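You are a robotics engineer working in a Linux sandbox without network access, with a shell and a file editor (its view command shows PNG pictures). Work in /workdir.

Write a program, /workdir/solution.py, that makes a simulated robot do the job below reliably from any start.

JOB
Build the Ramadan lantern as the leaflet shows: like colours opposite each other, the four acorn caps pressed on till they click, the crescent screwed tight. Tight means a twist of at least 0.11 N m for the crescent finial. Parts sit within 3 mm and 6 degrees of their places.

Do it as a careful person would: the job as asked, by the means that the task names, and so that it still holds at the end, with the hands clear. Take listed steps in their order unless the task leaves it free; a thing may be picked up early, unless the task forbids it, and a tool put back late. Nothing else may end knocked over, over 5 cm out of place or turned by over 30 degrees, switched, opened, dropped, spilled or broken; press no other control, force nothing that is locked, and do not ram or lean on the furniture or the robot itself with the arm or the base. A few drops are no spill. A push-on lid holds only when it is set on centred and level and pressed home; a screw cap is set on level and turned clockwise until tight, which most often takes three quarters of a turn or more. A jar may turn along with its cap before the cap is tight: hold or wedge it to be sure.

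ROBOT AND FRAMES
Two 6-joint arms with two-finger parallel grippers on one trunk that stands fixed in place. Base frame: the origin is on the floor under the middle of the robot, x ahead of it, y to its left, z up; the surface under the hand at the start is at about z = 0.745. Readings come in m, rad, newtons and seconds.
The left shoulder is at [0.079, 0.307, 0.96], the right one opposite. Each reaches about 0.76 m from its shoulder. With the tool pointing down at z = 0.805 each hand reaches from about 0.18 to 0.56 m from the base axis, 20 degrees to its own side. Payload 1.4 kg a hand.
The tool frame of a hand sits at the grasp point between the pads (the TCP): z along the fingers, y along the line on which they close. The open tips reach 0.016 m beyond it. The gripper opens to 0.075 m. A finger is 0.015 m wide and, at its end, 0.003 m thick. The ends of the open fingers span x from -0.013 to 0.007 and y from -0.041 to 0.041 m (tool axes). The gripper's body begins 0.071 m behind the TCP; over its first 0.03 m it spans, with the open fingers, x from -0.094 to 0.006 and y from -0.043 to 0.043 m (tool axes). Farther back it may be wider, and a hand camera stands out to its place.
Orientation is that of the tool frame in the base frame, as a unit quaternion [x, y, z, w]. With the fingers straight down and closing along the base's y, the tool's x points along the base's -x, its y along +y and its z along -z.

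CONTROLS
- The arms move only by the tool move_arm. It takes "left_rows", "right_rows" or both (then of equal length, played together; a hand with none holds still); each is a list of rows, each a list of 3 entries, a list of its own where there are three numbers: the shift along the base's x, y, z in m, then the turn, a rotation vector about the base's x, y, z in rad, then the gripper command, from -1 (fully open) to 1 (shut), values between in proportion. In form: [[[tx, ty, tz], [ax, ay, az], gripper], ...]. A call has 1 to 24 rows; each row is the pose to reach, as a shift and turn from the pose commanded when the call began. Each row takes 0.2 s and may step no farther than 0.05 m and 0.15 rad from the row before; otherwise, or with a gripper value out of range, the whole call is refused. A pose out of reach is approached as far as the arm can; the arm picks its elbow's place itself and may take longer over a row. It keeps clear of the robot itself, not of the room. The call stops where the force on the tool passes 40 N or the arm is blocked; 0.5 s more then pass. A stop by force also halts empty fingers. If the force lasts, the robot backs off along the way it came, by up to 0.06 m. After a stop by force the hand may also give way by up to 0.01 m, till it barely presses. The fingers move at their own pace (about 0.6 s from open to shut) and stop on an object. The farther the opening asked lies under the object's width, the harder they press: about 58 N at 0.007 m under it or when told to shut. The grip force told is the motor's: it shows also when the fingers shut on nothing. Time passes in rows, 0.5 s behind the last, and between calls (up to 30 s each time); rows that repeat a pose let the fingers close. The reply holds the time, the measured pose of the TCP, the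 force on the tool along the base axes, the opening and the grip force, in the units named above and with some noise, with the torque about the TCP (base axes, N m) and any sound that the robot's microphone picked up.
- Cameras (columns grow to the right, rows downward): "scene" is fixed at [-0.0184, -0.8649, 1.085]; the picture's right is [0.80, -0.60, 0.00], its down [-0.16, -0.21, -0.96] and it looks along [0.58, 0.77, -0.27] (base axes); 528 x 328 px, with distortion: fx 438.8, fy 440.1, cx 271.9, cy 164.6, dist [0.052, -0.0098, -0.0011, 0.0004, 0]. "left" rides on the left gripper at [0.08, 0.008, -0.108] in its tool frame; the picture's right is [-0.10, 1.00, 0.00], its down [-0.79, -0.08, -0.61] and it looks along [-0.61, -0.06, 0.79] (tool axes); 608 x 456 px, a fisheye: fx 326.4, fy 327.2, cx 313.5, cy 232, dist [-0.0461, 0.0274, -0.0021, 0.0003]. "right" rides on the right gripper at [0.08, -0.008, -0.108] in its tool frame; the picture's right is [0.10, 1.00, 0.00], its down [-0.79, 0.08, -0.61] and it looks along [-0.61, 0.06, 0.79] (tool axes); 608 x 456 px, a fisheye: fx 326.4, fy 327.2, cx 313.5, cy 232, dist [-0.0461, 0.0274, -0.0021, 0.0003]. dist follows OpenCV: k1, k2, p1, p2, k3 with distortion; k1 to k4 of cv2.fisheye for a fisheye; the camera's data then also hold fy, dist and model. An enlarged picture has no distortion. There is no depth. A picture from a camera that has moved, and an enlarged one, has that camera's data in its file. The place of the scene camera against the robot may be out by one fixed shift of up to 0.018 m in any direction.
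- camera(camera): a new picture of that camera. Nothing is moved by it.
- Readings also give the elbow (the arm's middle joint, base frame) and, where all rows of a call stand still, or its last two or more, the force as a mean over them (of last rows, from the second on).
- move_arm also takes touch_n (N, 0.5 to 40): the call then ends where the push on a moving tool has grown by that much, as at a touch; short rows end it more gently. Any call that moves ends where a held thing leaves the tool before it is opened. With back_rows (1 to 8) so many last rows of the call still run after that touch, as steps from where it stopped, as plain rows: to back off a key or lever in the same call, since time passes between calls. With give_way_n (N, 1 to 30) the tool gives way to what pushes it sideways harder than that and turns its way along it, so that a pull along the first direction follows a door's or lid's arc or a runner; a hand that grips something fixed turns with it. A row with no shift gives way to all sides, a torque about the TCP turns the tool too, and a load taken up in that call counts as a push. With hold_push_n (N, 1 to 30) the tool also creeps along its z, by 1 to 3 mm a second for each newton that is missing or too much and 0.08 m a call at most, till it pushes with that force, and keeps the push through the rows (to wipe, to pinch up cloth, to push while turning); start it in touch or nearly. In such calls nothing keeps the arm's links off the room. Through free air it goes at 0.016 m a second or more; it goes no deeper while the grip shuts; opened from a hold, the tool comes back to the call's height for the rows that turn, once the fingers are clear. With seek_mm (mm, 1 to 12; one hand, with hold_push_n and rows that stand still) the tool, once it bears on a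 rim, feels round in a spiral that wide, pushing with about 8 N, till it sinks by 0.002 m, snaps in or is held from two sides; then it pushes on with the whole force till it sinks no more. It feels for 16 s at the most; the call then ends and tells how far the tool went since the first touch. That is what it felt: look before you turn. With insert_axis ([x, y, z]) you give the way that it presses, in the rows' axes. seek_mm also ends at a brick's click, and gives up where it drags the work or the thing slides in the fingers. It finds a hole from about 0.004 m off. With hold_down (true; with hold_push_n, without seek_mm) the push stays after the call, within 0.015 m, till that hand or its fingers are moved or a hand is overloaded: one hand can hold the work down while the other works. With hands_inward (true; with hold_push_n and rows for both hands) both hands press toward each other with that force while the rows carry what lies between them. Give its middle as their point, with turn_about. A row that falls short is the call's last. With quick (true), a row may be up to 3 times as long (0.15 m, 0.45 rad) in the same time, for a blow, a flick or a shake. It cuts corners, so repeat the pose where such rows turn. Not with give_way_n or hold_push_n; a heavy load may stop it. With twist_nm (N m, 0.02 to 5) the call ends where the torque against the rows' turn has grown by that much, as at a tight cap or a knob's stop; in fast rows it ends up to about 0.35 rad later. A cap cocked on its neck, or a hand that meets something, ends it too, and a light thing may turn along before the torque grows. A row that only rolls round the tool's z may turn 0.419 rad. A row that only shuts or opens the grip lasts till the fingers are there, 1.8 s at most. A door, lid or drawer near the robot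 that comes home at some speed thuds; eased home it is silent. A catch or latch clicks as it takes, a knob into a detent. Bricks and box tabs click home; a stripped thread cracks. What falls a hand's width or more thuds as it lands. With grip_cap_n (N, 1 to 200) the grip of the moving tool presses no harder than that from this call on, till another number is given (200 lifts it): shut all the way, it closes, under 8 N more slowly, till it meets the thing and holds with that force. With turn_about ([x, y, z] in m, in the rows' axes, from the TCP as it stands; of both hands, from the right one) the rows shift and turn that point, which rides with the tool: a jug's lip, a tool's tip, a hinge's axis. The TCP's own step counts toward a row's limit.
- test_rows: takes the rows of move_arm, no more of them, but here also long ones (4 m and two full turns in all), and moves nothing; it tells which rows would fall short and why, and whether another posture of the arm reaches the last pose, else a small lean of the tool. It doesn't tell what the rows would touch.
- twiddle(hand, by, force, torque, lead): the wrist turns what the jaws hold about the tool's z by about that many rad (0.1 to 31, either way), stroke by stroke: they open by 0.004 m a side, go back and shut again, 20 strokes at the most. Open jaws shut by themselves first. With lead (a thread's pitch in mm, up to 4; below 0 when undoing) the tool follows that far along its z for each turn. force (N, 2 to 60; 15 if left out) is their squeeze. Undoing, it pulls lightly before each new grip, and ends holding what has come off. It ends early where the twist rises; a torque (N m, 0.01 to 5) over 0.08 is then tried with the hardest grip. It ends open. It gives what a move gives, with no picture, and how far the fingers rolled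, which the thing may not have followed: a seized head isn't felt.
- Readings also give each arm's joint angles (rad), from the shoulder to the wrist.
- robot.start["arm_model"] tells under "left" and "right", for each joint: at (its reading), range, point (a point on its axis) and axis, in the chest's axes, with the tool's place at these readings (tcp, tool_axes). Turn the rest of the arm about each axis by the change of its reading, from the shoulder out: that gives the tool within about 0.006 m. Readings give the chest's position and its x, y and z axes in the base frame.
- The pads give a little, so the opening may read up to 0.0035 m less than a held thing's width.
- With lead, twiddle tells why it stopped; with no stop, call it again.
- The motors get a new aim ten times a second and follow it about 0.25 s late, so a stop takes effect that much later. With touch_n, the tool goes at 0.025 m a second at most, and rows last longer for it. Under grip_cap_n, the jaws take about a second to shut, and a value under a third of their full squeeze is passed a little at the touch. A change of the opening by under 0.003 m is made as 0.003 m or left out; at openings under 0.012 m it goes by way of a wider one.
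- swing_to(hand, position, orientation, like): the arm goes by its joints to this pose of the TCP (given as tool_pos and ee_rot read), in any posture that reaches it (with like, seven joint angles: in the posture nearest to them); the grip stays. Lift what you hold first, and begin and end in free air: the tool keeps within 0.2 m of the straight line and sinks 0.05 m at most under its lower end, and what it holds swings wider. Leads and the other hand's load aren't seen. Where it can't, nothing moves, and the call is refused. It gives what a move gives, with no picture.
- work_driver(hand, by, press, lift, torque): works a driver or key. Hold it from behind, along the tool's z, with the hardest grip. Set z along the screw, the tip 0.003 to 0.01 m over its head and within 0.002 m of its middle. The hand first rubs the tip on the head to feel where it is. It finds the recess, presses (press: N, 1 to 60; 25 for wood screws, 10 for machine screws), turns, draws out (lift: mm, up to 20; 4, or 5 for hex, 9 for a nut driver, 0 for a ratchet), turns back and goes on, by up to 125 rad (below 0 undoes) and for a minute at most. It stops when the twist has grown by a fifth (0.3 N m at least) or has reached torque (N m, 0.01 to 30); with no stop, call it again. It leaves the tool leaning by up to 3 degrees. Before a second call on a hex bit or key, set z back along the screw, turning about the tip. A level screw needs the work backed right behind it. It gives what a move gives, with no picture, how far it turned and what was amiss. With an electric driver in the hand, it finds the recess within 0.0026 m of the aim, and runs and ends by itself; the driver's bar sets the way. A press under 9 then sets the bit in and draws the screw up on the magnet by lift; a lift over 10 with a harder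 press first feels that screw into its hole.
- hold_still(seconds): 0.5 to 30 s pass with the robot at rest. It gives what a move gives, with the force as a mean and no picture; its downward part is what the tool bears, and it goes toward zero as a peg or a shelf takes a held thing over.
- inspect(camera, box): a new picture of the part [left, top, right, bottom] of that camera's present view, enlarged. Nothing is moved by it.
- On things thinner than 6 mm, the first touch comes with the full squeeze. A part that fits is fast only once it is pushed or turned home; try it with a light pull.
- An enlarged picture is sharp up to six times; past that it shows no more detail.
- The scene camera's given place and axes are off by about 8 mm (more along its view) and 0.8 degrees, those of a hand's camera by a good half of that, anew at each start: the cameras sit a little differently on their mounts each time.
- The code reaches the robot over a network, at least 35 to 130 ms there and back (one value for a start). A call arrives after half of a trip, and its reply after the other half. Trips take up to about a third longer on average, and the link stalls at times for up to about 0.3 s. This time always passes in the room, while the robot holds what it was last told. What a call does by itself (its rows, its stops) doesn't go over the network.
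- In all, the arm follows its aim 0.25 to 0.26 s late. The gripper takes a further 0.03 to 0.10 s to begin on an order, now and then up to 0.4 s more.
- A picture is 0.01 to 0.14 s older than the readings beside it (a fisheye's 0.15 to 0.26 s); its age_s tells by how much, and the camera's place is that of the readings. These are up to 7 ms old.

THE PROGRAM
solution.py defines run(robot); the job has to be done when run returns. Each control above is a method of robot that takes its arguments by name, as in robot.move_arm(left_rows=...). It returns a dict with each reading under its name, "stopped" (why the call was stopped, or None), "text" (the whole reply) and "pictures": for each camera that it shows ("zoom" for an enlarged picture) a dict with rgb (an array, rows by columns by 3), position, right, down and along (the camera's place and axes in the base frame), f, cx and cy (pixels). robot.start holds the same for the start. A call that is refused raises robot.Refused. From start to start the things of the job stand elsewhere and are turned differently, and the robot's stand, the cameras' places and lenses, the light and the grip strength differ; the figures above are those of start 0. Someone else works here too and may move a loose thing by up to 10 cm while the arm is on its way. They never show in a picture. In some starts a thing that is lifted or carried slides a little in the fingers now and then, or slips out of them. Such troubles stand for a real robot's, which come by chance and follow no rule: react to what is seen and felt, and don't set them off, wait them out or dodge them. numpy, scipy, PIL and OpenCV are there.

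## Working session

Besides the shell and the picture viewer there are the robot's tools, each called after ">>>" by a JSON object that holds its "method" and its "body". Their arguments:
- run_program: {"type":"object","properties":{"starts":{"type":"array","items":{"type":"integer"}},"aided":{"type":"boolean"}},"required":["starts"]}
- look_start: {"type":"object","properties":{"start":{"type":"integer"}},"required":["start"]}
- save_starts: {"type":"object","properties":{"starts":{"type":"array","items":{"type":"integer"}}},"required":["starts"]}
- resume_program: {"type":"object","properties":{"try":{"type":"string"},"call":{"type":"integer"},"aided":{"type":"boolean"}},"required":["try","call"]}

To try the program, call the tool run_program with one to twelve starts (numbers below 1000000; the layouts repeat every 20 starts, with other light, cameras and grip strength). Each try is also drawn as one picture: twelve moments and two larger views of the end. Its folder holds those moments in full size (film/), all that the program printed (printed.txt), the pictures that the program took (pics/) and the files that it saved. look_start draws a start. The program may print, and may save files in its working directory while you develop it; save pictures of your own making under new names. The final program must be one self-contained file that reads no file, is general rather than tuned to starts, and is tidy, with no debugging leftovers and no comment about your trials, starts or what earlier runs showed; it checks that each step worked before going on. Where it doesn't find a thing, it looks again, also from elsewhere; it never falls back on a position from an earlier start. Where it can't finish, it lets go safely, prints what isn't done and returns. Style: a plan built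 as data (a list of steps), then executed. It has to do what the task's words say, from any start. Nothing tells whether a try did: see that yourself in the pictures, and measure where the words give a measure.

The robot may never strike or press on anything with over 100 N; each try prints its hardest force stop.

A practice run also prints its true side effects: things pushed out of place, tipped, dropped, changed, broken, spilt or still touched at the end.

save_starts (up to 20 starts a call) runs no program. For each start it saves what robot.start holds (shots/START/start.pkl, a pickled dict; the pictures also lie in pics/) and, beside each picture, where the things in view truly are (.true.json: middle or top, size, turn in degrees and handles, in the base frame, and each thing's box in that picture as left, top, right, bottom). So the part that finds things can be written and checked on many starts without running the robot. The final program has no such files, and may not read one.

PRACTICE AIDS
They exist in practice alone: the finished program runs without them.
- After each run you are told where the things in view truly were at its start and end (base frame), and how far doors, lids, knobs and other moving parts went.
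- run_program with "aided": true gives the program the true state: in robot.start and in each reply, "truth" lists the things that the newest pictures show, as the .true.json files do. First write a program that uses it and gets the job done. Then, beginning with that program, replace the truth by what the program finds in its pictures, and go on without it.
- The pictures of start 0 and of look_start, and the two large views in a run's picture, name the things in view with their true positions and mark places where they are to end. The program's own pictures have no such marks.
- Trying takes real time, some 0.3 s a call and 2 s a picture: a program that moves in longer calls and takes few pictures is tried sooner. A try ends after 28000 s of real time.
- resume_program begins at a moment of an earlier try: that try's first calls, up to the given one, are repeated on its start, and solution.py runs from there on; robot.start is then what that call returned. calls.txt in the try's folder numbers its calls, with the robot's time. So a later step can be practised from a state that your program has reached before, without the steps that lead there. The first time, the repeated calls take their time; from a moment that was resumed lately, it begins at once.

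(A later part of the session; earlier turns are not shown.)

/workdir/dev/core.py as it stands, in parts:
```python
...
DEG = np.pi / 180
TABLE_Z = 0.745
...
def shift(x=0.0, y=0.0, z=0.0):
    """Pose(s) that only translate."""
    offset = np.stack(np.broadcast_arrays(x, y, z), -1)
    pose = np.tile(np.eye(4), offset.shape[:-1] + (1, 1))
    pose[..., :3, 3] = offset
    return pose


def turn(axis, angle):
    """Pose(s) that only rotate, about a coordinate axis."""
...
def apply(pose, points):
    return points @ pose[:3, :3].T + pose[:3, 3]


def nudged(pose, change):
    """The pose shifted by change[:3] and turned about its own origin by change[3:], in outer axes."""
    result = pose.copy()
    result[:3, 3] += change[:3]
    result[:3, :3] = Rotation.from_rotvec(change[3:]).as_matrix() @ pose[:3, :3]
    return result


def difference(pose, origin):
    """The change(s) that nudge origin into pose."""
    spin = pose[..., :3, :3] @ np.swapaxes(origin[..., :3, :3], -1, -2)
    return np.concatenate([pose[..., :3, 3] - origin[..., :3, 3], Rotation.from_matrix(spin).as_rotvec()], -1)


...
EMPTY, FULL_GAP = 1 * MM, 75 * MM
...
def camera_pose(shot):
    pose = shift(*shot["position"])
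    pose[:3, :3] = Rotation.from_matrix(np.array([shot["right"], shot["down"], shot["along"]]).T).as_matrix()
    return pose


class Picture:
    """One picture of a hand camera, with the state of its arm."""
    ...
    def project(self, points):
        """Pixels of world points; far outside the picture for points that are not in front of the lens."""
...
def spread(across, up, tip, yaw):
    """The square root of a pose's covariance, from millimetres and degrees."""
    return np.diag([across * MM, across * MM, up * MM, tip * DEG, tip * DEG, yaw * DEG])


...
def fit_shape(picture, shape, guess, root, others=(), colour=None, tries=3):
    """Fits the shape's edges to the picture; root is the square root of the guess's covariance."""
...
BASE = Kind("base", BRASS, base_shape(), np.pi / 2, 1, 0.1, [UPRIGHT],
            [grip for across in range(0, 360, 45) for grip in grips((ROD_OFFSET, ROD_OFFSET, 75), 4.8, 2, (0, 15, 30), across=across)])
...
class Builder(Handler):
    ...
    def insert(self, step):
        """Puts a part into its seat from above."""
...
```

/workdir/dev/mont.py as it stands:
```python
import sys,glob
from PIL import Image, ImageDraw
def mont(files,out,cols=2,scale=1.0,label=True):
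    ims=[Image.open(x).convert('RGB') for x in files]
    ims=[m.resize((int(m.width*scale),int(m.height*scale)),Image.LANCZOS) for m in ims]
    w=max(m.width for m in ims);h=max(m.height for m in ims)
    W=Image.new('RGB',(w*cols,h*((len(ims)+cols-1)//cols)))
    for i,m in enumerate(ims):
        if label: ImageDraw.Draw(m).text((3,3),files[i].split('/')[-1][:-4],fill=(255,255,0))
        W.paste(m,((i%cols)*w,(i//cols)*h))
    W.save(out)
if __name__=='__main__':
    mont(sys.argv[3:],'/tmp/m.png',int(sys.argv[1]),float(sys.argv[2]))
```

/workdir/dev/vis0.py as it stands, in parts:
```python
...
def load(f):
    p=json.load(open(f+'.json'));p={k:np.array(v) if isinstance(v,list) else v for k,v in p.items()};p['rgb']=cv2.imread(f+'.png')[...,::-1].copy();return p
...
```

View /tmp/m1.png

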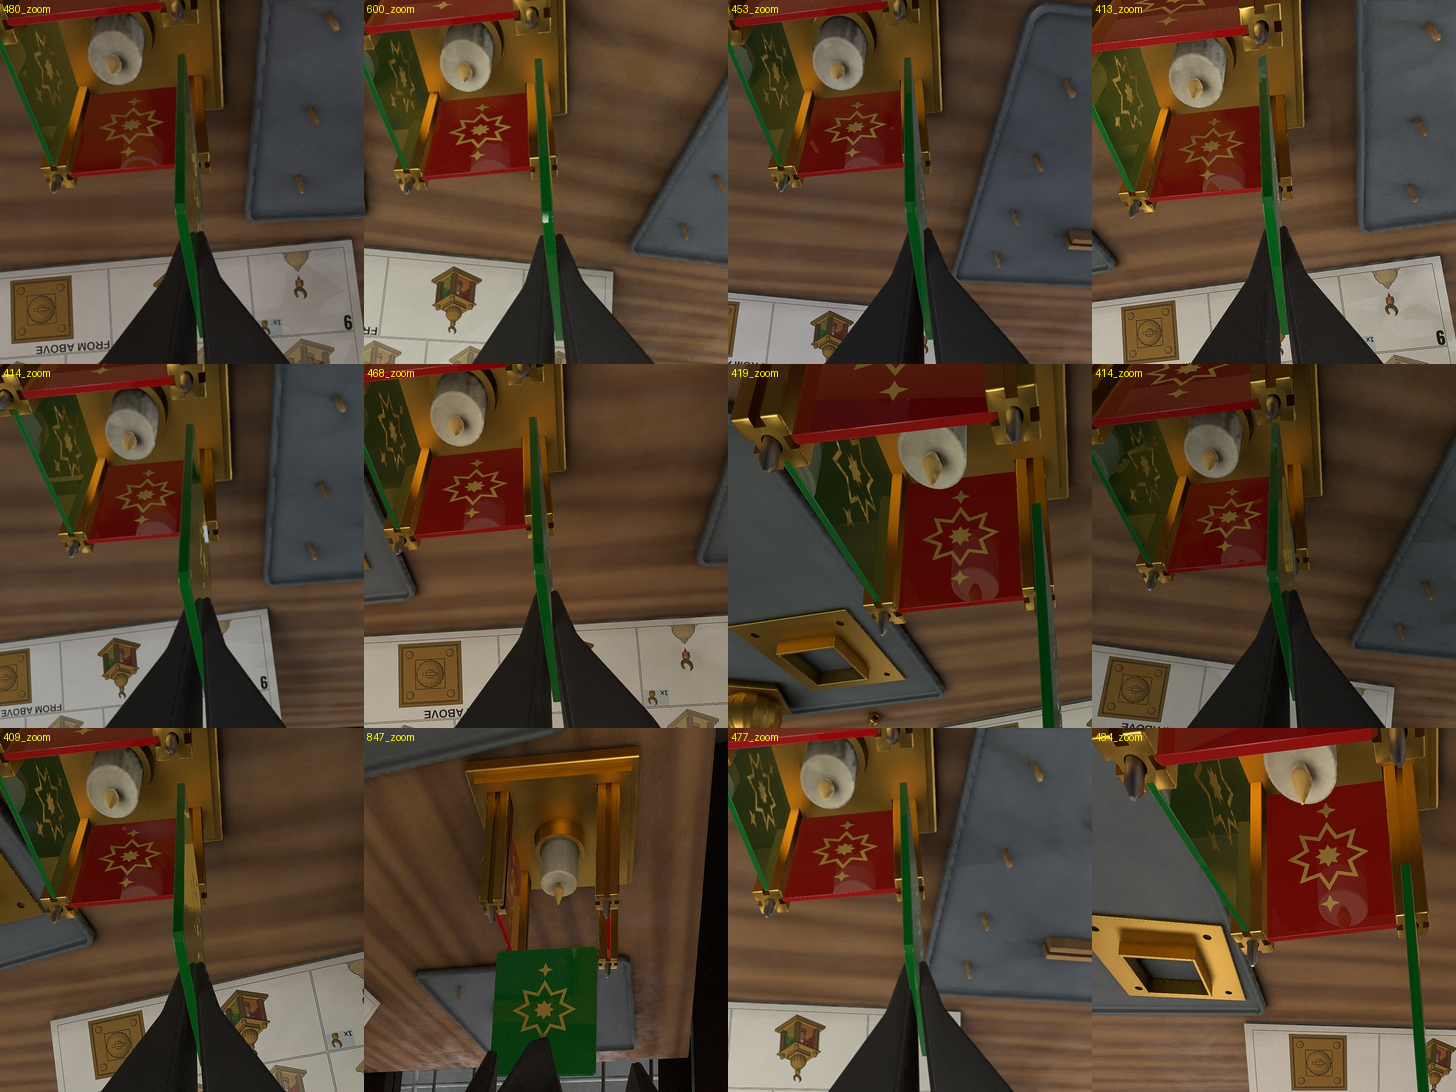

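View /tmp/m2.png

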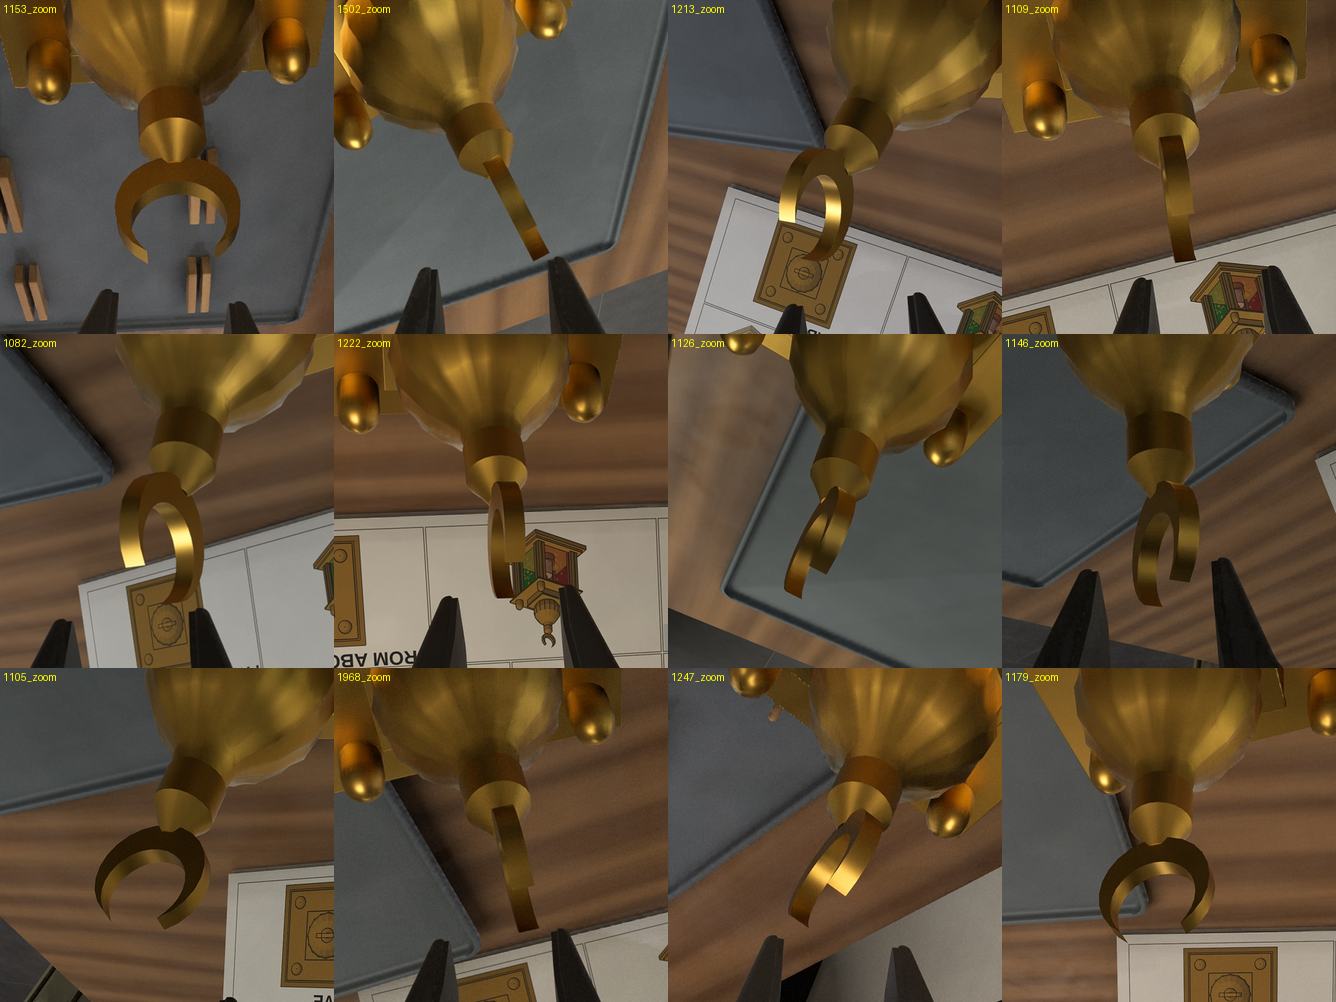

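```bash
cd /workdir && cat src/50_calib.py && grep -n "def get_bearings" -A48 src/70_bench.py && ls runs/036_start82/pics | grep png | sort -n | head -130 | sed 's/.png//' | tr '\n' ' '
```

```text
# ---------------------------------------------------------------------------- calibration

VIEW_NOISE = spread(0.25, 0.25, 0.08, 0.08) ** 2


class Calibration:
    """Works out an arm's errors from many sightings of the lantern's base, which stands still and level."""

    def __init__(self, arm, base):
        self.arm, self.base = arm, base
        self.values = np.zeros(36)
        self.covariance = np.eye(36)
        self.sightings = []

    def model(self, values):
        return self.arm.model.with_errors(ArmModel.USUAL + ArmModel.SPREAD * values.reshape(6, 6))

    def misses(self, joints, strains, seen):
        """How far from its place the model puts the base in each view, and how that changes with the errors."""
        rows = []
        for values in self.values + np.vstack([np.zeros(36), 1e-3 * np.eye(36)]):
            model = self.model(values)
            rows.append(difference(model.tool(joints, strains) @ model.mount @ seen, self.base))
        return rows[0], np.stack([(row - rows[0]) / 1e-3 for row in rows[1:]], -1)

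    def doubts(self, joints):
        """Covariances of the base's pose as it will appear from these postures."""
        seen = inverse(self.arm.model.tool(joints) @ self.arm.model.mount) @ self.base
        slopes = self.misses(joints, 0.0, seen)[1]
        return slopes @ self.covariance @ np.swapaxes(slopes, 1, 2) + VIEW_NOISE

    def add(self, picture, fit):
        """Takes in one more sighting and returns how many of all agree with the new model."""
        weight = np.linalg.cholesky(np.linalg.inv(4 * fit.covariance + VIEW_NOISE)).T
        self.sightings.append((picture.joints, picture.strain, inverse(picture.camera) @ fit.pose, weight))
        joints, strains, seen, weights = map(np.array, zip(*self.sightings))
        for attempt in range(4):
            misses, slopes = self.misses(joints, strains, seen)
            misses, slopes = (weights @ misses[..., None])[..., 0], weights @ slopes
            squares = (misses ** 2).sum(1)
            trust = np.sqrt(1 / (1 + (attempt > 0) * squares / 30))
            misses, slopes = (misses * trust[:, None]).ravel(), (slopes * trust[:, None, None]).reshape(-1, 36)
            self.covariance = np.linalg.inv(slopes.T @ slopes + np.eye(36))
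            self.values = self.values - self.covariance @ (slopes.T @ misses + self.values)
        self.arm.model = self.model(self.values)
        return int((squares < 30).sum())
271:    def get_bearings(self):
272-        for arm in self.arms:
273-            arm.take_command()
274-        self.park(self.arms[1])
275-        pictures = {arm: self.overview(arm) for arm in self.arms}
276-        spots = self.spot_lantern(self.map_table(sum(pictures.values(), [])))
277-        if not spots:
278-            raise Trouble("the base is not in view")
279-        self.lantern = spots[0]
280-        for arm in self.arms[::-1]:
281-            pictures[arm] += self.tray_views(arm)
282-            with self.avoiding((KEEP_OUT, self.lantern)):
283-                self.calibrate(arm)
284-        self.square_up()
285-        for arm in self.arms:
286-            for picture in pictures[arm]:
287-                picture.place(arm.model)
288-        self.take_stock(self.map_table(sum(pictures.values(), [])))
289-        self.fixtures += [(STANDS[thing.kind], thing.pose) for thing in self.loose if thing.kind in STANDS and thing.pose[2, 2] > 0.9]
290-
291-    # looking closely
292-
293-    def examine(self, arm, kind, pose, others, anew=False):
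294-        """Goes where the thing shows well, nearby or (anew) far from here, and fits it there; the pose need only be rough."""
295-        middle, size = kind.middle(pose), np.ptp(kind.shape.corners, axis=0).max()
296-        if self.active not in (None, arm):
297-            self.park(self.active)
298-        postures = self.viewpoints(arm, middle, (0.18 + 0.4 * size, 0.21 + 0.6 * size), (-15, 35), 12)
299-        shown = np.array([len(Picture(arm.lens, arm.model, joints, 0.0, arm.gap).edges(kind.shape, pose, others)[0])
300-                          for joints in postures])
301-        merits = shown / (shown.max(initial=0) + 1) + (0.3 if anew else -0.1) * np.abs(postures - arm.joints).max(1)
302-        self.go_to_best(self.go, arm, postures, merits)
303-        picture = arm.look(surroundings(kind.shape, pose, 14 * MM))
304-        if kind.name != BASE.name and self.on_lantern(middle):
305-            roots = spread_about(shift(*middle), pose, (2, 2, 2), (2, 2, 4)), spread_about(shift(*middle), pose, (4, 4, 5), (8, 8, 15))
306-            guesses = pose @ turn(Z, np.arange(0, anew * kind.period + 0.01, 30 * DEG))
307-            return max((likeliest(picture, kind.shape, guess, roots, others, kind.colour) for guess in guesses), key=Fit.merit)
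308-        guesses = kind.ways_to_rest([*middle[:2], self.table.floor(middle)], yaw_of(pose))
309-        return max((fit_resting(picture, kind, guess, others, 1 + 6 // len(guesses)) for guess in guesses), key=Fit.merit)
310-
311-    def locate(self, thing):
312-        """Looks at a loose thing closely, and once more if the first look leaves a doubt. If it is not there, it is struck off."""
313-        there = self.nearest_arm(thing.middle), thing.kind, thing.pose, self.bodies(without=[thing])
314-        fit = self.examine(*there)
315-        if fit.quality < SURE_FIT:
316-            fit = max(fit, self.examine(*there, anew=True), key=Fit.merit)
317-        if fit.quality < GOOD_FIT:
318-            self.loose.remove(thing)
319-            raise Lost(f"the {thing.kind.name} is not where it was")
000_left 000_right 000_scene 006_right 008_right 011_right 013_right 015_right 018_right 021_left 024_left 026_left 029_left 031_left 034_left 036_left 039_left 041_left 044_left 046_zoom 049_zoom 051_zoom 053_zoom 056_zoom 058_zoom 061_zoom 063_zoom 065_zoom 068_zoom 070_zoom 072_zoom 075_zoom 077_zoom 079_zoom 082_zoom 084_zoom 086_zoom 093_right 095_right 097_right 100_right 102_right 106_left 108_left 111_left 113_left 115_left 118_left 120_left 123_left 125_left 128_left 130_zoom 132_zoom 135_zoom 137_zoom 139_zoom 141_zoom 144_zoom 146_zoom 148_zoom 150_zoom 152_zoom 155_zoom 157_zoom 159_zoom 161_zoom 164_zoom 166_zoom 168_zoom 174_right 176_right 178_right 180_right 182_right 186_left 188_left 190_left 192_left 195_left 197_left 199_left 203_left 205_left 207_left 210_zoom 212_zoom 214_zoom 216_zoom 218_zoom 220_zoom 223_zoom 225_zoom 227_zoom 229_zoom 231_zoom 233_zoom 235_zoom 238_zoom 240_zoom 242_zoom 244_zoom 246_zoom 252_right 254_right 256_right 258_right 260_right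 264_left 266_left 268_left 270_left 272_left 274_left 277_left 280_left 282_left 284_left 286_zoom 289_zoom 291_zoom 293_zoom 295_zoom 297_zoom 299_zoom 301_zoom 303_zoom 306_zoom 308_zoom 310_zoom 
```

```bash
cd /workdir && grep -n "def calibrate" -B2 -A45 src/70_bench.py; grep -n "def spot_lantern" -A32 src/70_bench.py; P=runs/036_start82/pics; rm -f /tmp/m.png /tmp/m1.png; python3 dev/mont.py 6 0.4 $(for n in 046 049 051 053 056 058 061 063 065 068 070 072 075 077 079 082 084 086; do echo $P/${n}_zoom.png; done) && cp /tmp/m.png /tmp/m1.png
```

```text
240-            self.take_stock(survey)
241-
242:    def calibrate(self, arm):
243-        """Looks at the base from many sides, until the arm's errors are known."""
244-        arm.gap = FULL_GAP
245-        calibration = Calibration(arm, self.lantern)
246-        postures = self.viewpoints(arm, self.lantern[:3, 3] + [0, 0, 0.03], (0.22, 0.34), (-25, 55), 120)
247-        agreeing = 0
248-        for _ in range(min(18, len(postures))):
249-            doubts = calibration.doubts(postures)
250-            best = self.go_to_best(self.go, arm, postures, np.linalg.slogdet(doubts)[1] - np.abs(postures - arm.joints).max(1))
251-            postures = np.delete(postures, best, 0)
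252-            picture = arm.look(surroundings(BASE.shape, self.lantern, 15 * MM))
253-            fit = fit_shape(picture, BASE.shape, self.lantern, np.linalg.cholesky(doubts[best] + 4 * VIEW_NOISE))
254-            if fit.quality > 0.55:
255-                agreeing = calibration.add(picture, fit)
256-            if agreeing >= 10:
257-                break
258-        if agreeing < 8:
259-            raise Trouble(f"the {arm.name} arm's views of the base do not agree")
260-
261-    def square_up(self):
262-        """Moves the frame of the map, which the first sight of the base has set, to lie square to the shoulders."""
263-        right, left = (arm.model.stand[:2, 3] for arm in self.arms)
264-        move = shift(SHOULDER_X) @ turn(Z, np.arctan2(*(left - right))) @ shift(*-(left + right) / 2)
265-        self.lantern = move @ self.lantern
266-        for arm in self.arms:
267-            errors = arm.model.errors.copy()
268-            errors[4] = difference(move @ arm.model.stand, arm.shoulder)
269-            arm.model = arm.model.with_errors(errors)
270-
271-    def get_bearings(self):
272-        for arm in self.arms:
273-            arm.take_command()
274-        self.park(self.arms[1])
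275-        pictures = {arm: self.overview(arm) for arm in self.arms}
276-        spots = self.spot_lantern(self.map_table(sum(pictures.values(), [])))
277-        if not spots:
278-            raise Trouble("the base is not in view")
279-        self.lantern = spots[0]
280-        for arm in self.arms[::-1]:
281-            pictures[arm] += self.tray_views(arm)
282-            with self.avoiding((KEEP_OUT, self.lantern)):
283-                self.calibrate(arm)
284-        self.square_up()
285-        for arm in self.arms:
286-            for picture in pictures[arm]:
287-                picture.place(arm.model)
220:    def spot_lantern(self, survey):
221-        """A list with the lantern's rough pose; an empty one if it is not in view."""
222-        return [levelled(pose, TABLE_Z) for _, pose in survey.find(self.assembly(), 1)]
223-
224-    def take_stock(self, survey):
225-        """Finds the parts that are not in the lantern yet."""
226-        survey.explain(self.assembly().shape, self.lantern)
227-        self.loose = [self.perched] if self.perched else []
228-        known = self.built + self.loose
229-        for kind in LARGEST_FIRST:
230-            for _, pose in survey.find(kind, kind.count - sum(thing.kind is kind for thing in known)):
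231-                survey.explain(kind.shape, pose)
232-                self.loose.append(Thing(kind, pose))
233-
234-    def look_round(self):
235-        """Finds all things anew, from other places than before; with a part in one hand, only the lantern."""
236-        arms = sorted((arm for arm in self.arms if not arm.held), key=lambda arm: arm is not self.active)
237-        survey = Survey([picture for arm in arms for picture in self.overview(arm, 1.0) + self.tray_views(arm)], self.table)
238-        self.locate_lantern(arms[-1], [self.lantern] + self.spot_lantern(survey))
239-        if len(arms) == 2:
240-            self.take_stock(survey)
241-
242-    def calibrate(self, arm):
243-        """Looks at the base from many sides, until the arm's errors are known."""
244-        arm.gap = FULL_GAP
245-        calibration = Calibration(arm, self.lantern)
246-        postures = self.viewpoints(arm, self.lantern[:3, 3] + [0, 0, 0.03], (0.22, 0.34), (-25, 55), 120)
247-        agreeing = 0
248-        for _ in range(min(18, len(postures))):
249-            doubts = calibration.doubts(postures)
250-            best = self.go_to_best(self.go, arm, postures, np.linalg.slogdet(doubts)[1] - np.abs(postures - arm.joints).max(1))
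251-            postures = np.delete(postures, best, 0)
252-            picture = arm.look(surroundings(BASE.shape, self.lantern, 15 * MM))
```

View /tmp/m1.png

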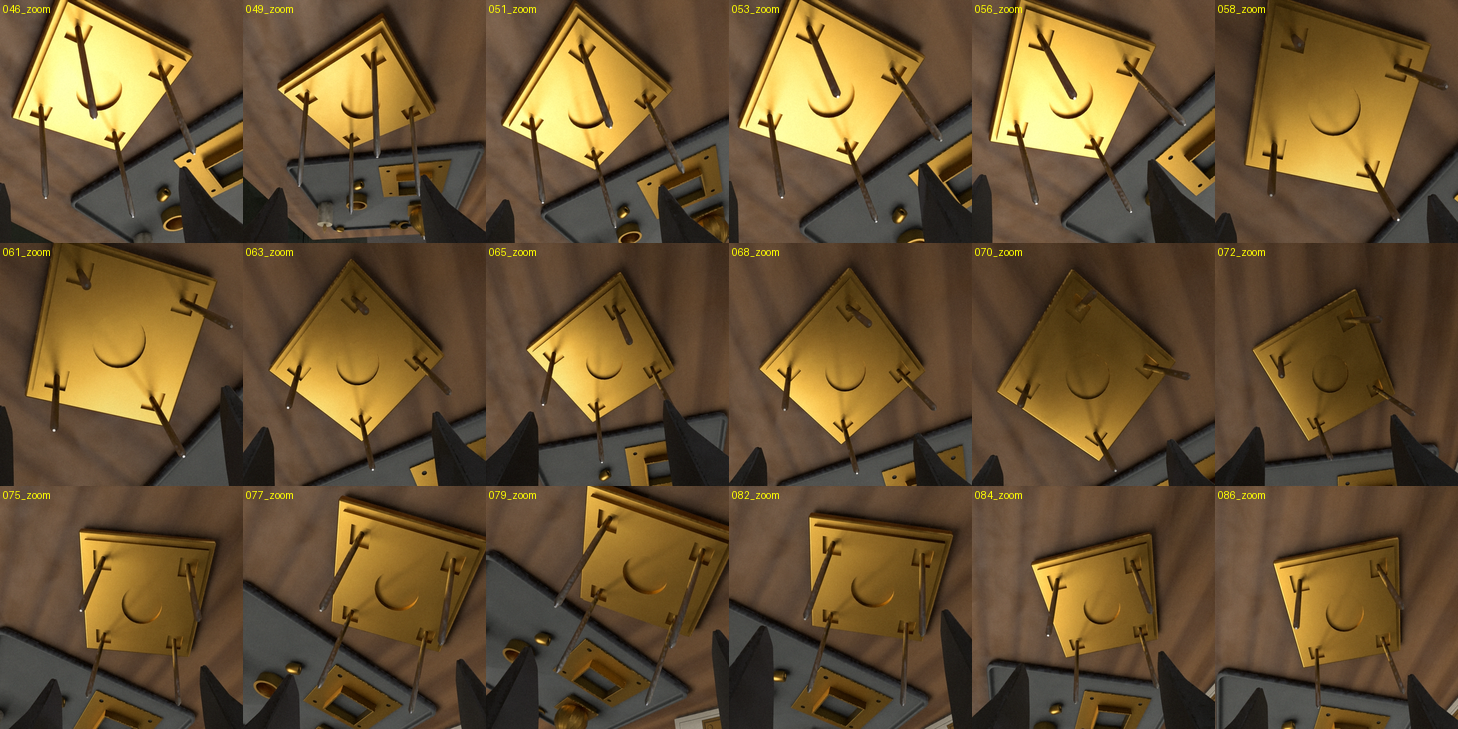

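```bash
cd /workdir && cat src/30_vision.py && grep -n "def locate_lantern" -A32 src/70_bench.py && cat runs/036_start82/pics/046_zoom.json && cat /tmp/sv.py | head -50
```

```text
# ---------------------------------------------------------------------------- pictures

WOOD, GREY, BRASS, RED, GREEN, PALE, UNSEEN = range(7)
USUAL_WOOD = np.array([4.42, 0.38, 0.47])


def camera_pose(shot):
    pose = shift(*shot["position"])
    pose[:3, :3] = Rotation.from_matrix(np.array([shot["right"], shot["down"], shot["along"]]).T).as_matrix()
    return pose


class Picture:
    """One picture of a hand camera, with the state of its arm."""

    def __init__(self, shot, model, joints, strain, gap, wood=USUAL_WOOD):
        self.shot, self.joints, self.strain, self.wood = shot, joints, strain, wood
        self.rgb = np.asarray(shot["rgb"])
        self.gripper = gripper_shape(gap, camera=False)
        self.place(model)

    def place(self, model):
        self.tool = model.tool(self.joints, self.strain)
        self.camera = self.tool @ model.mount

    @cached_property
    def features(self):
        """Log brightness, redness and yellowness, which the strength of the light leaves alone."""
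        logs = np.log(cv2.GaussianBlur(self.rgb.astype(np.float32), (0, 0), 0.8) + 12)
        return np.dstack([logs.mean(2), 1.5 * (logs[..., 0] - logs[..., 1]), 1.5 * (logs[..., 1] - logs[..., 2])])

    def measure_wood(self):
        woodlike = (np.abs(self.features - USUAL_WOOD) < (0.8, 0.22, 0.27)).all(2)
        if woodlike.sum() > 10000:
            self.wood = np.median(self.features[woodlike], axis=0)
        return self.wood

    @cached_property
    def materials(self):
        """Labels each pixel by its colour, which is judged against that of the table's wood."""
        light, red, yellow = np.moveaxis(self.features - self.wood, 2, 0)
        hue, warmth = red - yellow, red + yellow
        tests = {RED: hue > 0.24, GREEN: (hue < -0.25) & (red < -0.45), BRASS: (hue < -0.25) & (yellow > -0.1),
                 UNSEEN: (light < -0.75) | (warmth > 0.35), PALE: (red < -0.17) & (light + 0.8 * warmth > -0.22),
                 GREY: warmth < -0.45}
        return np.select(list(tests.values()), list(tests), WOOD).astype(np.uint8)

    def project(self, points):
        """Pixels of world points; far outside the picture for points that are not in front of the lens."""
        local = apply(inverse(self.camera), points)
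        across, depth = local[..., :2], local[..., 2]
        if self.shot.get("model") == "fisheye":
            radius = np.linalg.norm(across, axis=-1) + 1e-12
            angle = np.arctan2(radius, depth).clip(max=1.5)
            scale = angle * np.polyval([*self.shot["dist"][3::-1], 1], angle ** 2) / radius
        else:
            scale = 1 / np.maximum(depth, 1e-4)
        focal = self.shot["f"], self.shot.get("fy", self.shot["f"])
        return across * scale[..., None] * focal + (self.shot["cx"], self.shot["cy"])

    def contains(self, pixels, margin=3):
        return ((pixels > margin) & (pixels < np.array(self.rgb.shape[1::-1]) - 1 - margin)).all(-1)

    def edges(self, shape, pose, others=()):
        """The shape's visible edge points: in the world, in pixels, their outward normals there, and outline flags."""
        eye = self.camera[:3, 3]
        rows = shape.edges(apply(inverse(pose), eye))
        points = apply(pose, rows[:, :3])
        pixels = self.project(points)
        seen = self.contains(pixels)
        for other, place in [(self.gripper, self.tool), *others]:
            local = inverse(place)
            seen[seen] = ~other.hides(apply(local, points[seen]), apply(local, eye))
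        rows, points, pixels = rows[seen], points[seen], pixels[seen]
        along, outward = [self.project(points + 1e-4 * rows[:, i:i + 3] @ pose[:3, :3].T) - pixels for i in (3, 6)]
        normals = unit(along[:, ::-1] * [1, -1])
        normals *= np.where((normals * outward).sum(1) < 0, -1, 1)[:, None]
        return points, pixels, normals, rows[:, 9] > 0

    def slopes(self, points, normals, pivot):
        """How far each edge point moves along its normal (pixels) as the thing is nudged about the pivot."""
        pixels = self.project(points)
        by_shift = np.stack([((self.project(points + 1e-5 * axis) - pixels) * normals).sum(1) for axis in np.eye(3)], 1) / 1e-5
        return np.c_[by_shift, np.cross(points - pivot, by_shift)]

    def contrasts(self, pixels, normals, reach):
        """The steps of the features along each normal, from -reach to reach pixels."""
        line = pixels[:, None] + np.arange(-reach - 1, reach + 2)[:, None] * normals[:, None]
        total = 0
        for aside in range(-2, 3):
            grid = (line + aside * normals[:, None, ::-1] * [1, -1]).astype(np.float32)
            total = total + cv2.remap(self.features, grid, None, cv2.INTER_LINEAR, borderMode=cv2.BORDER_REPLICATE)
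        return (total[:, 2:] - total[:, :-2]) / 10

    def plausible(self, pixels, normals, reach, outline, colour):
        """How well the colours on either side suit an edge of the thing, from -reach to reach pixels."""
        line = (pixels[:, None] + np.arange(-reach - 4, reach + 5)[:, None] * normals[:, None]).astype(np.float32)
        share = ndimage.uniform_filter1d(cv2.remap((self.materials == colour).astype(np.float32), line, None, cv2.INTER_LINEAR), 5)
        inside, outside = share[:, :-8], share[:, 8:]
        return np.where(outline[:, None], (0.35 + 0.65 * inside) * (1 - 0.35 * outside), 0.35 + 0.325 * (inside + outside))

    def tinted(self, shape, pose, others, colour):
        """The share of the shape's visible edges that have the colour beside them."""
        columns, rows = self.edges(shape, pose, others)[1].astype(int).T
        return ndimage.maximum_filter(self.materials == colour, 7)[rows, columns].sum() / max(1, len(rows))


@dataclass
class Fit:
    """A shape's pose as fitted to a picture; quality is about the share of its edges that were found."""
    pose: np.ndarray
    quality: float = 0.0
    covariance: np.ndarray = field(default_factory=lambda: np.eye(6))
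    count: int = 0
    surprise: float = 0.0

    def merit(self):
        return self.quality - 0.002 * self.surprise ** 2


def spread(across, up, tip, yaw):
    """The square root of a pose's covariance, from millimetres and degrees."""
    return np.diag([across * MM, across * MM, up * MM, tip * DEG, tip * DEG, yaw * DEG])


def spread_about(frame, pose, millimetres, degrees):
    """The same for a pose that may be off by shifts along, and turns about, the axes of another frame."""
    axes, lever = frame[:3, :3], pose[:3, 3] - frame[:3, 3]
    root = np.block([[axes, np.cross(axes.T, lever).T], [np.zeros((3, 3)), axes]])
    return root * np.r_[np.array(millimetres) * MM, np.array(degrees) * DEG]


def edge_peaks(contrasts):
    """Places and weights of the candidate edges along each search line."""
    strength = np.linalg.norm(contrasts, axis=2)
    before, middle, after = strength[:, :-2], strength[:, 1:-1], strength[:, 2:]
    peak = np.where((middle > before) & (middle >= after), middle, 0)
    reach = peak.shape[1] // 2
    places = np.arange(-reach, reach + 1) + (peak > 0) * 0.5 * (before - after) / np.minimum(before - 2 * middle + after, -1e-9)
    return places, peak ** 2 / (peak ** 2 + 0.03 ** 2) * peak / (peak.max(1, keepdims=True) + 1e-9)


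def edge_shares(slopes):
    """How much each edge point counts: the more, the fewer others tell the same about the pose."""
    slopes = slopes * np.repeat([MM, DEG], 3)
    leverage = (slopes @ np.linalg.inv(slopes.T @ slopes + np.eye(6)) * slopes).sum(1)
    shares = (leverage / leverage.sum() + 1 / len(slopes)).clip(max=0.08)
    return shares / shares.sum()


def search_edges(weights, shares, slopes, offset, scale, random):
    """The change of pose, in units of its spread, that lays most of the edges on edges of the picture."""
    reach = weights.shape[1] // 2
    guesses = np.vstack([np.zeros(6), random.normal(size=(3000, 6)) * scale])
    blur = max(1.5, scale * np.sqrt((slopes ** 2).sum(1).mean()) / 4)
    keep = np.searchsorted(np.cumsum(shares), (np.arange(300) + 0.5) / 300)
    weights, slopes = weights[keep], slopes[keep]
    while True:
        table = ndimage.gaussian_filter1d(ndimage.maximum_filter1d(weights, int(blur) | 1, axis=1), blur / 2, axis=1)
        table -= table.mean(1, keepdims=True)
        table[:, [0, -1]] = 0
        columns = (np.rint(guesses @ slopes.T) + reach).clip(0, 2 * reach).astype(int)
        scores = table[np.arange(len(table)), columns].mean(1) - 0.002 * ((guesses + offset) ** 2).sum(1)
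        best = guesses[np.argsort(-scores)[:60]]
        if blur <= 1.5:
            return best[0]
        blur = max(1.5, 0.7 * blur)
        root = np.linalg.cholesky(np.linalg.inv(1.5 * slopes.T @ slopes / len(slopes) / blur ** 2 + np.eye(6) / (0.4 * scale) ** 2))
        guesses = np.vstack([best, np.repeat(best, 25, 0) + random.normal(size=(1500, 6)) @ root.T])


def fit_once(picture, shape, pose, guess, root, others, colour, scales, random):
    """Searches from one starting pose, over so many spreads in each round."""
    for scale in scales:
        points, pixels, normals, outline = picture.edges(shape, pose, others)
        if len(points) < 12:
            return Fit(guess, covariance=root @ root.T)
        raw = picture.slopes(points, normals, pose[:3, 3])
        slopes, shares = raw @ root, edge_shares(raw)
        offset = np.linalg.solve(root, difference(pose, guess))
        reach = int(np.clip(3 * scale * np.sqrt((slopes ** 2).sum(1).mean()), 6, 90))
        places, weights = edge_peaks(picture.contrasts(pixels, normals, reach + 1))
        change = np.zeros(6)
        if scale:
            suited = 1 if colour is None else picture.plausible(pixels, normals, reach, outline, colour)
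            change = search_edges(weights * suited, shares, slopes, offset, scale, random)
        for width in (3, 2.5, 2, 2, 1.5, 1.5) if scale else (2, 1.5, 1.5, 1.2, 1.2):
            misses = places - (slopes @ change)[:, None]
            votes = weights * np.exp(-0.5 * (misses / width) ** 2)
            support = votes.sum(1)
            trust = support / (support + 0.15) * shares * min(0.25 * len(points), 12 * len(points) ** 0.25)
            miss = (votes * misses).sum(1) / (support + 1e-9)
            normal = (slopes.T * trust) @ slopes + np.eye(6)
            change = change + np.linalg.solve(normal, slopes.T @ (trust * miss) - change - offset)
        pose = nudged(pose, root @ change)
    return Fit(pose, support @ shares, root @ np.linalg.inv(normal) @ root.T, len(points), np.linalg.norm(change + offset))


def fit_shape(picture, shape, guess, root, others=(), colour=None, tries=3):
    """Fits the shape's edges to the picture; root is the square root of the guess's covariance."""
    random = np.random.default_rng(0)
    starts = [guess] + [nudged(guess, root @ random.normal(size=6) * 0.7) for _ in range(tries - 1)]
    best = max((fit_once(picture, shape, start, guess, root, others, colour, (1, 0.25, 0, 0), random) for start in starts),
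               key=Fit.merit)
    again = [fit_once(picture, shape, best.pose, guess, root, others, None, (scale, 0, 0), random) for scale in (0.5, 0.2)]
    best = max([best] + again, key=Fit.merit)
    if colour not in (None, PALE):   # white takes on the tint of what is near
        best.quality *= min(1, picture.tinted(shape, best.pose, others, colour) / 0.2)
    return best
323:    def locate_lantern(self, arm, guesses):
324-        """Looks closely for the lantern at one rough pose after the other."""
325-        assembly = self.assembly()
326-        with self.avoiding(*[(assembly.shape, guess) for guess in guesses]):
327-            for anew, guess in itertools.product((False, True), guesses):
328-                fit = self.examine(arm, assembly, turned_like(guess, self.lantern), self.bodies(without=[BASE]), anew)
329-                if fit.quality > GOOD_FIT:
330-                    return self.shift_lantern(turned_like(levelled(fit.pose, TABLE_Z), self.lantern))
331-        raise Lost("the lantern is not where it was")
332-
333-    def sight_lantern(self, arm, focus=None, in_front=()):
334-        """The lantern's pose as the arm's camera sees it now; focus is the world points to enlarge."""
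335-        shape = self.assembly().shape
336-        picture = arm.look(surroundings(shape, self.lantern, 3 * MM) if focus is None else focus)
337-        others = self.bodies(without=[BASE]) + list(in_front)
338-        others += [(each.held.kind.shape, each.tool @ each.held.pose) for each in self.arms if each.held]
339-        fit = likeliest(picture, shape, self.lantern, (spread(1.2, 0.4, 0.15, 0.6), spread(5, 0.7, 0.2, 3)), others)
340-        if fit.quality < GOOD_FIT:
341-            raise Lost("the lantern is not where it was")
342-        self.lantern = levelled(fit.pose, TABLE_Z)
343-        return fit.pose, picture
{"position": [0.5629, 0.2705, 1.0367], "right": [0.7876, -0.5933, 0.1666], "down": [-0.4707, -0.4049, 0.7839], "along": [-0.3976, -0.6957, -0.5982], "f": 870.1, "cx": 246.7, "cy": 545.2, "age_s": 0.237}import sys; sys.path.insert(0,'/workdir/dev')
from harness import *
run='034_start22'
pics,lantern,built=load_pics(run);b=load_state(f'/workdir/runs/{run}/state01.pkl',None)
print(b.table.left,b.table.right,b.table.near)
S=Survey(pics,b.table)
k=replace(RED_PANE,spacing=.012)
for s,p in S.find(k,8): print('%.2f'%s,np.round(k.middle(p)*1e3),round(p[2,2]),round(np.degrees(yaw_of(p))))
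pal=np.array([[140,90,50],[120,120,120],[230,200,0],[255,0,0],[0,200,0],[255,255,255],[0,0,60]],np.uint8)
tiles=[]
for p,l in zip(pics,S.labels):
    c=p.project(np.array([.423,.521,.794]))
    if p.contains(c,5) and np.linalg.norm(p.camera[:3,3]-[.423,.521,.794])<.55:
        x,y=np.clip(c.astype(int),70,[538,386]);tiles.append(np.vstack([p.rgb[y-70:y+70,x-70:x+70],pal[l[y-70:y+70,x-70:x+70]]]));print(np.round(p.camera[:3,3],2),end='')
cv2.imwrite('/tmp/m.png',np.hstack(tiles)[...,::-1])
```

```bash
cd /workdir && ls runs/036_start82/pics | grep png | sort -n | awk -F_ '$1>1080 && $1<1700' | sed 's/.png//;s/_right/r/;s/_left/l/;s/_zoom/z/' | tr '\n' ' '; sed -n 108,138p src/57_kinds.py; grep -n "def fetch" -A48 src/80_hands.py
```

```text
1082z 1083z 1085z 1086z 1094z 1095z 1097z 1111z 1113z 1128z 1130z 1140r 1142r 1145r 1147r 1149r 1151r 1153r 1155r 1157r 1160l 1162l 1164l 1166l 1168l 1170l 1172l 1174l 1176l 1178l 1180z 1183z 1185z 1194r 1197r 1199r 1201r 1203r 1205r 1207r 1210l 1212l 1214l 1216l 1218l 1220l 1222l 1224l 1226l 1228l 1230z 1233z 1235z 1246r 1249r 1251r 1253r 1255r 1257r 1259r 1261r 1264l 1266l 1268l 1270l 1272l 1274l 1276l 1278l 1280l 1282l 1284z 1287z 1289z 1299r 1301r 1303r 1305r 1309r 1312r 1314r 1316r 1319l 1321l 1323l 1325l 1327l 1329l 1331l 1334l 1336l 1338l 1340z 1343z 1345z 1354r 1356r 1358r 1360r 1362r 1365r 1368r 1370r 1373l 1375l 1377l 1379l 1381l 1383l 1385l 1387l 1389l 1392l 1394z 1397z 1399z 1408r 1410r 1412r 1414r 1416r 1419r 1421r 1423r 1426l 1428l 1430l 1433l 1435l 1437l 1439l 1442l 1444l 1446l 1448z 1451z 1453z 1467r 1469r 1471r 1473r 1475r 1477r 1480r 1482r 1484r 1488l 1490l 1492l 1494l 1496l 1498l 1500l 1503l 1505l 1507l 1509z 1512z 1514z 1519z 1521z 1522z 1524z 1525z 1536z 1537z 1540z 1551z 1553z 1555z 1563z 1566z 1567z 1569z 1570z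 1581z 1583z 1585z 1591z 1600z 1602z 1607z 1609z 1610z 1612z 1613z 1626z 1627z 1629z 1646z 1659z 1675z 1687z UPRIGHT, LYING, PROPPED = np.eye(4), turn(X, 90 * DEG), turn(X, 100 * DEG)
LEAFLET = Kind("leaflet", PALE, leaflet_shape(), 80 * DEG, 1, 0.2, [turn(Z, -40 * DEG)])   # it faces the robot
BASE = Kind("base", BRASS, base_shape(), np.pi / 2, 1, 0.1, [UPRIGHT],
            [grip for across in range(0, 360, 45) for grip in grips((ROD_OFFSET, ROD_OFFSET, 75), 4.8, 2, (0, 15, 30), across=across)])
HOLDER = part("candle holder", BRASS, holder_shape(), 0, 1, 30, [UPRIGHT],
              grips((0, 0, 14.5), 40, 11.5, range(-30, 46, 5)), 0.7)
CANDLE = part("candle", PALE, candle_shape(), 0, 1, 25, [UPRIGHT, LYING],
              grips((0, 0, 37), 30, 8, range(-30, 71, 10)) + grips((0, 0, 25), 30, 8, (-105, -90, -75, 90, 105), cost=1), 0.35)
PILLAR = part("pillar", BRASS, pillar_shape(), 90, 4, 16, [UPRIGHT, LYING],
              grips((0, 0, 82), 15.6, 4, range(-20, 51, 10)) + grips((0, 0, 82), 15.6, 12, (65, 75, 85))
              + [grip for z in (47.5, 82) for grip in grips((0, 0, z), 15.6, 12, (-105, -90, -75, 90, 105), cost=1)], 1.4, reversible=True)
PANE_GRIPS = grips((0, 0, 76), 3, 5, range(10, 41, 5))   # less tilt would put a finger on a rod
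RED_PANE = part("red pane", RED, pane_shape(), 180, 2, 40, [UPRIGHT, LYING], PANE_GRIPS, 0.3, reversible=True)
GREEN_PANE = part("green pane", GREEN, RED_PANE.shape, 180, 2, 40, [UPRIGHT, LYING], PANE_GRIPS, 0.3, reversible=True)
TOP = part("top plate", BRASS, top_shape(), 90, 1, 80, [UPRIGHT],
           grips((0, 0, 11.5), 55.8, 10.5, range(-20, 41, 10)), 0.8)
PRESSING_GRIPS = grips((0, 0, 9), 14.9, 12, range(-10, 31, 10))
SIDE_GRIPS = grips((0, 0, 9), 14.9, 12, range(60, 131, 5), best=70)
CAP = part("acorn cap", BRASS, cap_shape(), 0, 4, 13, [LYING, UPRIGHT],
           PRESSING_GRIPS + SIDE_GRIPS + grips((0, 0, 9), 14.9, 12, range(-130, -49, 10), best=-55, cost=0.5)
           + grips((0, 0, 9), 14.9, 14.5, (-110, -90, -70, 70, 90, 110), cost=1), 0.1,
           rough_grips=oblique_grips(cap_shape(), LYING, (0, 0, 9), (0, 15, 45, 60, 75, 90)))   # held corner to corner, it would pop out
DOME = part("dome", BRASS, dome_shape(), 90, 1, 40, [UPRIGHT],
            grips((0, 0, 10), 58, 10, range(-20, 41, 10)), 0.8)
TURNING_GRIPS = [grips((0, 0, 22.5 + tilt / 15), 5, 14, [tilt])[0] for tilt in range(0, 71, 10)]
CRESCENT = part("crescent", BRASS, crescent_shape(), 180, 1, 25, [PROPPED, UPRIGHT],
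                TURNING_GRIPS + grips((0, 0, 6), 16.9, 12, range(80, 141, 5), best=90, across=90)
                + grips((0, 0, 6), 16.9, 12, range(-130, -59, 5), best=-65, across=90, cost=0.3), 0.2, usual_rests=2,
                rough_grips=oblique_grips(crescent_shape(), PROPPED, (0, 0, 6), (45, 60, 75, 90)))
STANDS = {PILLAR: PEG, RED_PANE: RACK, GREEN_PANE: RACK}
LARGEST_FIRST = (TOP, DOME, RED_PANE, GREEN_PANE, PILLAR, HOLDER, CANDLE, CRESCENT, CAP)
271:    def fetch(self, kind, poses, moves):
272-        """Gets a part of that kind into a hand so that it can be brought to one of the poses."""
273-        things = [thing for thing in ([self.perched] if self.perched else self.loose) if thing.kind is kind]
274-        if not things:
275-            raise Lost(f"no {kind.name} is in view")
276-        gives = self.holds(kind.grips, poses, moves, things)
277-        if not gives:
278-            raise Trouble(f"the place of the {kind.name} is out of reach")
279-        thing = min(things, key=lambda thing: min(best_pair(self.takes(thing, gives), gives)[0], 10 + self.random.random()))
280-        for moved in range(4):
281-            fit = self.locate(thing)
282-            takes = self.takes(thing, awkward=np.inf if moved else AWKWARD)
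283-            if not takes:
284-                raise Trouble(f"the {kind.name} cannot be got at")
285-            cost, take, _ = best_pair(takes, gives)
286-            if kind.flat and not take:
287-                raise Trouble(f"no hand reaches both the {kind.name} and its place")
288-            direct = cost < 4 or kind.flat or takes[0].grip.rough
289-            detour_cost, detour, put = NO_PAIR if direct else self.plan_detour(thing, takes, gives)
290-            if cost < detour_cost + 0.5:
291-                return self.pick(thing, fit, take)
292-            take = detour or min(takes, key=lambda hold: hold.cost + hold.grip.cost)
293-            self.pick(thing, fit, take)
294-            thing = self.put_down(take.arm, kind.alike(put.pose)) if put else self.set_aside(take.arm)
295-        raise Trouble(f"the {kind.name} cannot be turned the right way")
```

```bash
cd /workdir && P=runs/036_start82/pics; rm -f /tmp/m.png /tmp/m1.png; python3 dev/mont.py 6 0.4 $(for n in 1128 1130 1183 1185 1233 1235 1287 1289 1343 1345 1397 1399 1451 1453 1512 1514 1519 1521; do echo $P/${n}_zoom.png; done) && cp /tmp/m.png /tmp/m1.png
export OMP_NUM_THREADS=1 OPENBLAS_NUM_THREADS=1
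cat > /tmp/cal.py <<'E'
import sys,json,glob,os; sys.path.insert(0,'/workdir/dev')
from core import *
from PIL import Image
class M:
    mount=np.eye(4)
    def __init__(s,shot): s.pose=camera_pose(shot)
    def tool(s,*a): return s.pose
def pic(f):
    shot=json.load(open(f[:-4]+'.json')); shot['rgb']=np.array(Image.open(f).convert('RGB'))
    p=Picture(shot,M(shot),None,0,FULL_GAP); p.tool=shift(z=5); return p
true=shift(.485,.102,TABLE_Z)@turn(Z,-65*DEG)
for f in sorted(glob.glob('runs/036_start82/pics/*_zoom.png'),key=lambda f:int(os.path.basename(f).split('_')[0]))[:18:3]:
    p=pic(f)
    fit=max((fit_shape(p,BASE.shape,nudged(true,np.r_[np.random.randn(3)*.012,0,0,np.random.randn()*.1]),spread(15,15,3,6),tries=4) for _ in range(5)),key=lambda f:f.quality)
    d=difference(fit.pose,true)
    print(os.path.basename(f),'%.2f'%fit.quality,np.round(d[:3]*1e3),np.round(d[3:]/DEG,1), np.round(p.project(apply(fit.pose,np.array([0,0,.05])))))
E
time python3 /tmp/cal.py; sed -n 1,60p src/10_kin.py
```

```text
046_zoom.png 0.73 [ 9. -3. -0.] [ 0.7 -3.3  0. ] [261. 289.]
053_zoom.png 0.74 [12. -5.  5.] [ 0.2 -3.8  0.5] [275. 290.]
061_zoom.png 0.78 [13. -8.  8.] [-1.1 -4.1  1. ] [311. 270.]
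068_zoom.png 0.77 [ 10. -13.   7.] [-1.1 -4.   0.5] [302. 345.]
075_zoom.png 0.74 [ 11. -10.   2.] [-0.5 -3.7  0.8] [350. 337.]
082_zoom.png 0.75 [10. -7.  2.] [ 0.3 -3.6  0.3] [349. 313.]
# ---------------------------------------------------------------------------- kinematics

SHOULDER_X, SHOULDER_Y, SHOULDER_Z = 0.06, 0.3, 0.96
JOINT_AXES = (Z, Y, Y, Y, X, Z)
LINKS = ((0.02, 0, 0), (0, 0, 0.264), (-0.06, 0, 0.245), (0, 0, 0.074), (0, 0, 0), (0.044, 0, 0.1663))
JOINT_LOW = np.array([-1.9, -1.536, 0.035, -1.536, -1.536, -2.06])
JOINT_HIGH = np.array([1.9, 2.06, 3.05, 1.536, 1.536, 2.06])
JOINT_MIDDLE = np.array([0.0, 0.5, 1.5, 1.0, 0.0, 0.0])
JOINT_STIFFNESS = np.array([80.0, 80.0, 80.0, 10.0, 10.0, 10.0])
LINK_MASSES = ((1, 1.25, (0, 0, 0.132)), (2, 0.9, (-0.05, 0, 0.125)), (3, 0.45, (0, 0, 0.055)),
               (4, 0.35, (0, 0, 0.005)), (5, 0.46, (0.012, 0, 0.099)))


def joint_frames(joints):
    """The frames behind each of the six joints, and the tool's, relative to the shoulder."""
    frames, pose = [], np.eye(4)
    for index, (axis, link) in enumerate(zip(JOINT_AXES, LINKS)):
        frames.append(pose @ turn(axis, joints[..., index]))
        pose = frames[-1] @ shift(*link)
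    return frames + [pose]


def solve_joints(tool):
    """Joint angles for tool pose(s) relative to the shoulder; NaN where the arm is too short."""
    wrist = (tool @ shift(*-np.array(LINKS[5])))[..., :3, 3]
    swing = np.arctan2(wrist[..., 1], wrist[..., 0])
    local = turn(Z, -swing) @ tool
    pitch = np.arctan2(local[..., 0, 2], local[..., 2, 2]) % (2 * np.pi)
    out = np.hypot(wrist[..., 0], wrist[..., 1]) - LINKS[0][0] - LINKS[3][2] * np.sin(pitch)
    up = wrist[..., 2] - LINKS[3][2] * np.cos(pitch)
    upper, fore = LINKS[1][2], np.linalg.norm(LINKS[2])
    cosine = (out ** 2 + up ** 2 - upper ** 2 - fore ** 2) / (2 * upper * fore)
    bend = np.arccos(np.where(np.abs(cosine) < 1, cosine, np.nan))
    lift = np.arctan2(out, up) - np.arctan2(fore * np.sin(bend), upper + fore * np.cos(bend))
    elbow = bend - np.arctan2(LINKS[2][0], LINKS[2][2])
    return np.stack([swing, lift, elbow, pitch - lift - elbow, -np.arcsin(local[..., 1, 2].clip(-1, 1)),
                     np.arctan2(local[..., 1, 0], local[..., 1, 1])], -1)


def joint_room(joints):
    """How far (rad) postures are from a joint limit or a stretched elbow; negative if out of reach."""
    room = np.minimum(joints - JOINT_LOW, JOINT_HIGH - joints).min(-1)
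    return np.nan_to_num(np.minimum(room, 0.5 * (joints[..., 2] - 0.55)), nan=-1.0)


def gravity_torques(joints):
    frames = joint_frames(joints)
    torques = np.zeros(joints.shape)
    for link, mass, centre in LINK_MASSES:
        place = (frames[link] @ shift(*centre))[..., :3, 3]
        for j in range(link + 1):
            lever, axis = place - frames[j][..., :3, 3], frames[j][..., :3, JOINT_AXES[j]]
            torques[..., j] += 9.81 * mass * (axis[..., 0] * lever[..., 1] - axis[..., 1] * lever[..., 0])
    return torques


def strain_for(joints, force, point):
    """How far the commands have to pass the joints for a point of the tool to push with that force."""
    *frames, tool = joint_frames(joints)
    place = (tool @ shift(*point))[..., :3, 3]
real	0m13.244s
user	0m12.295s
sys	0m0.467s
```

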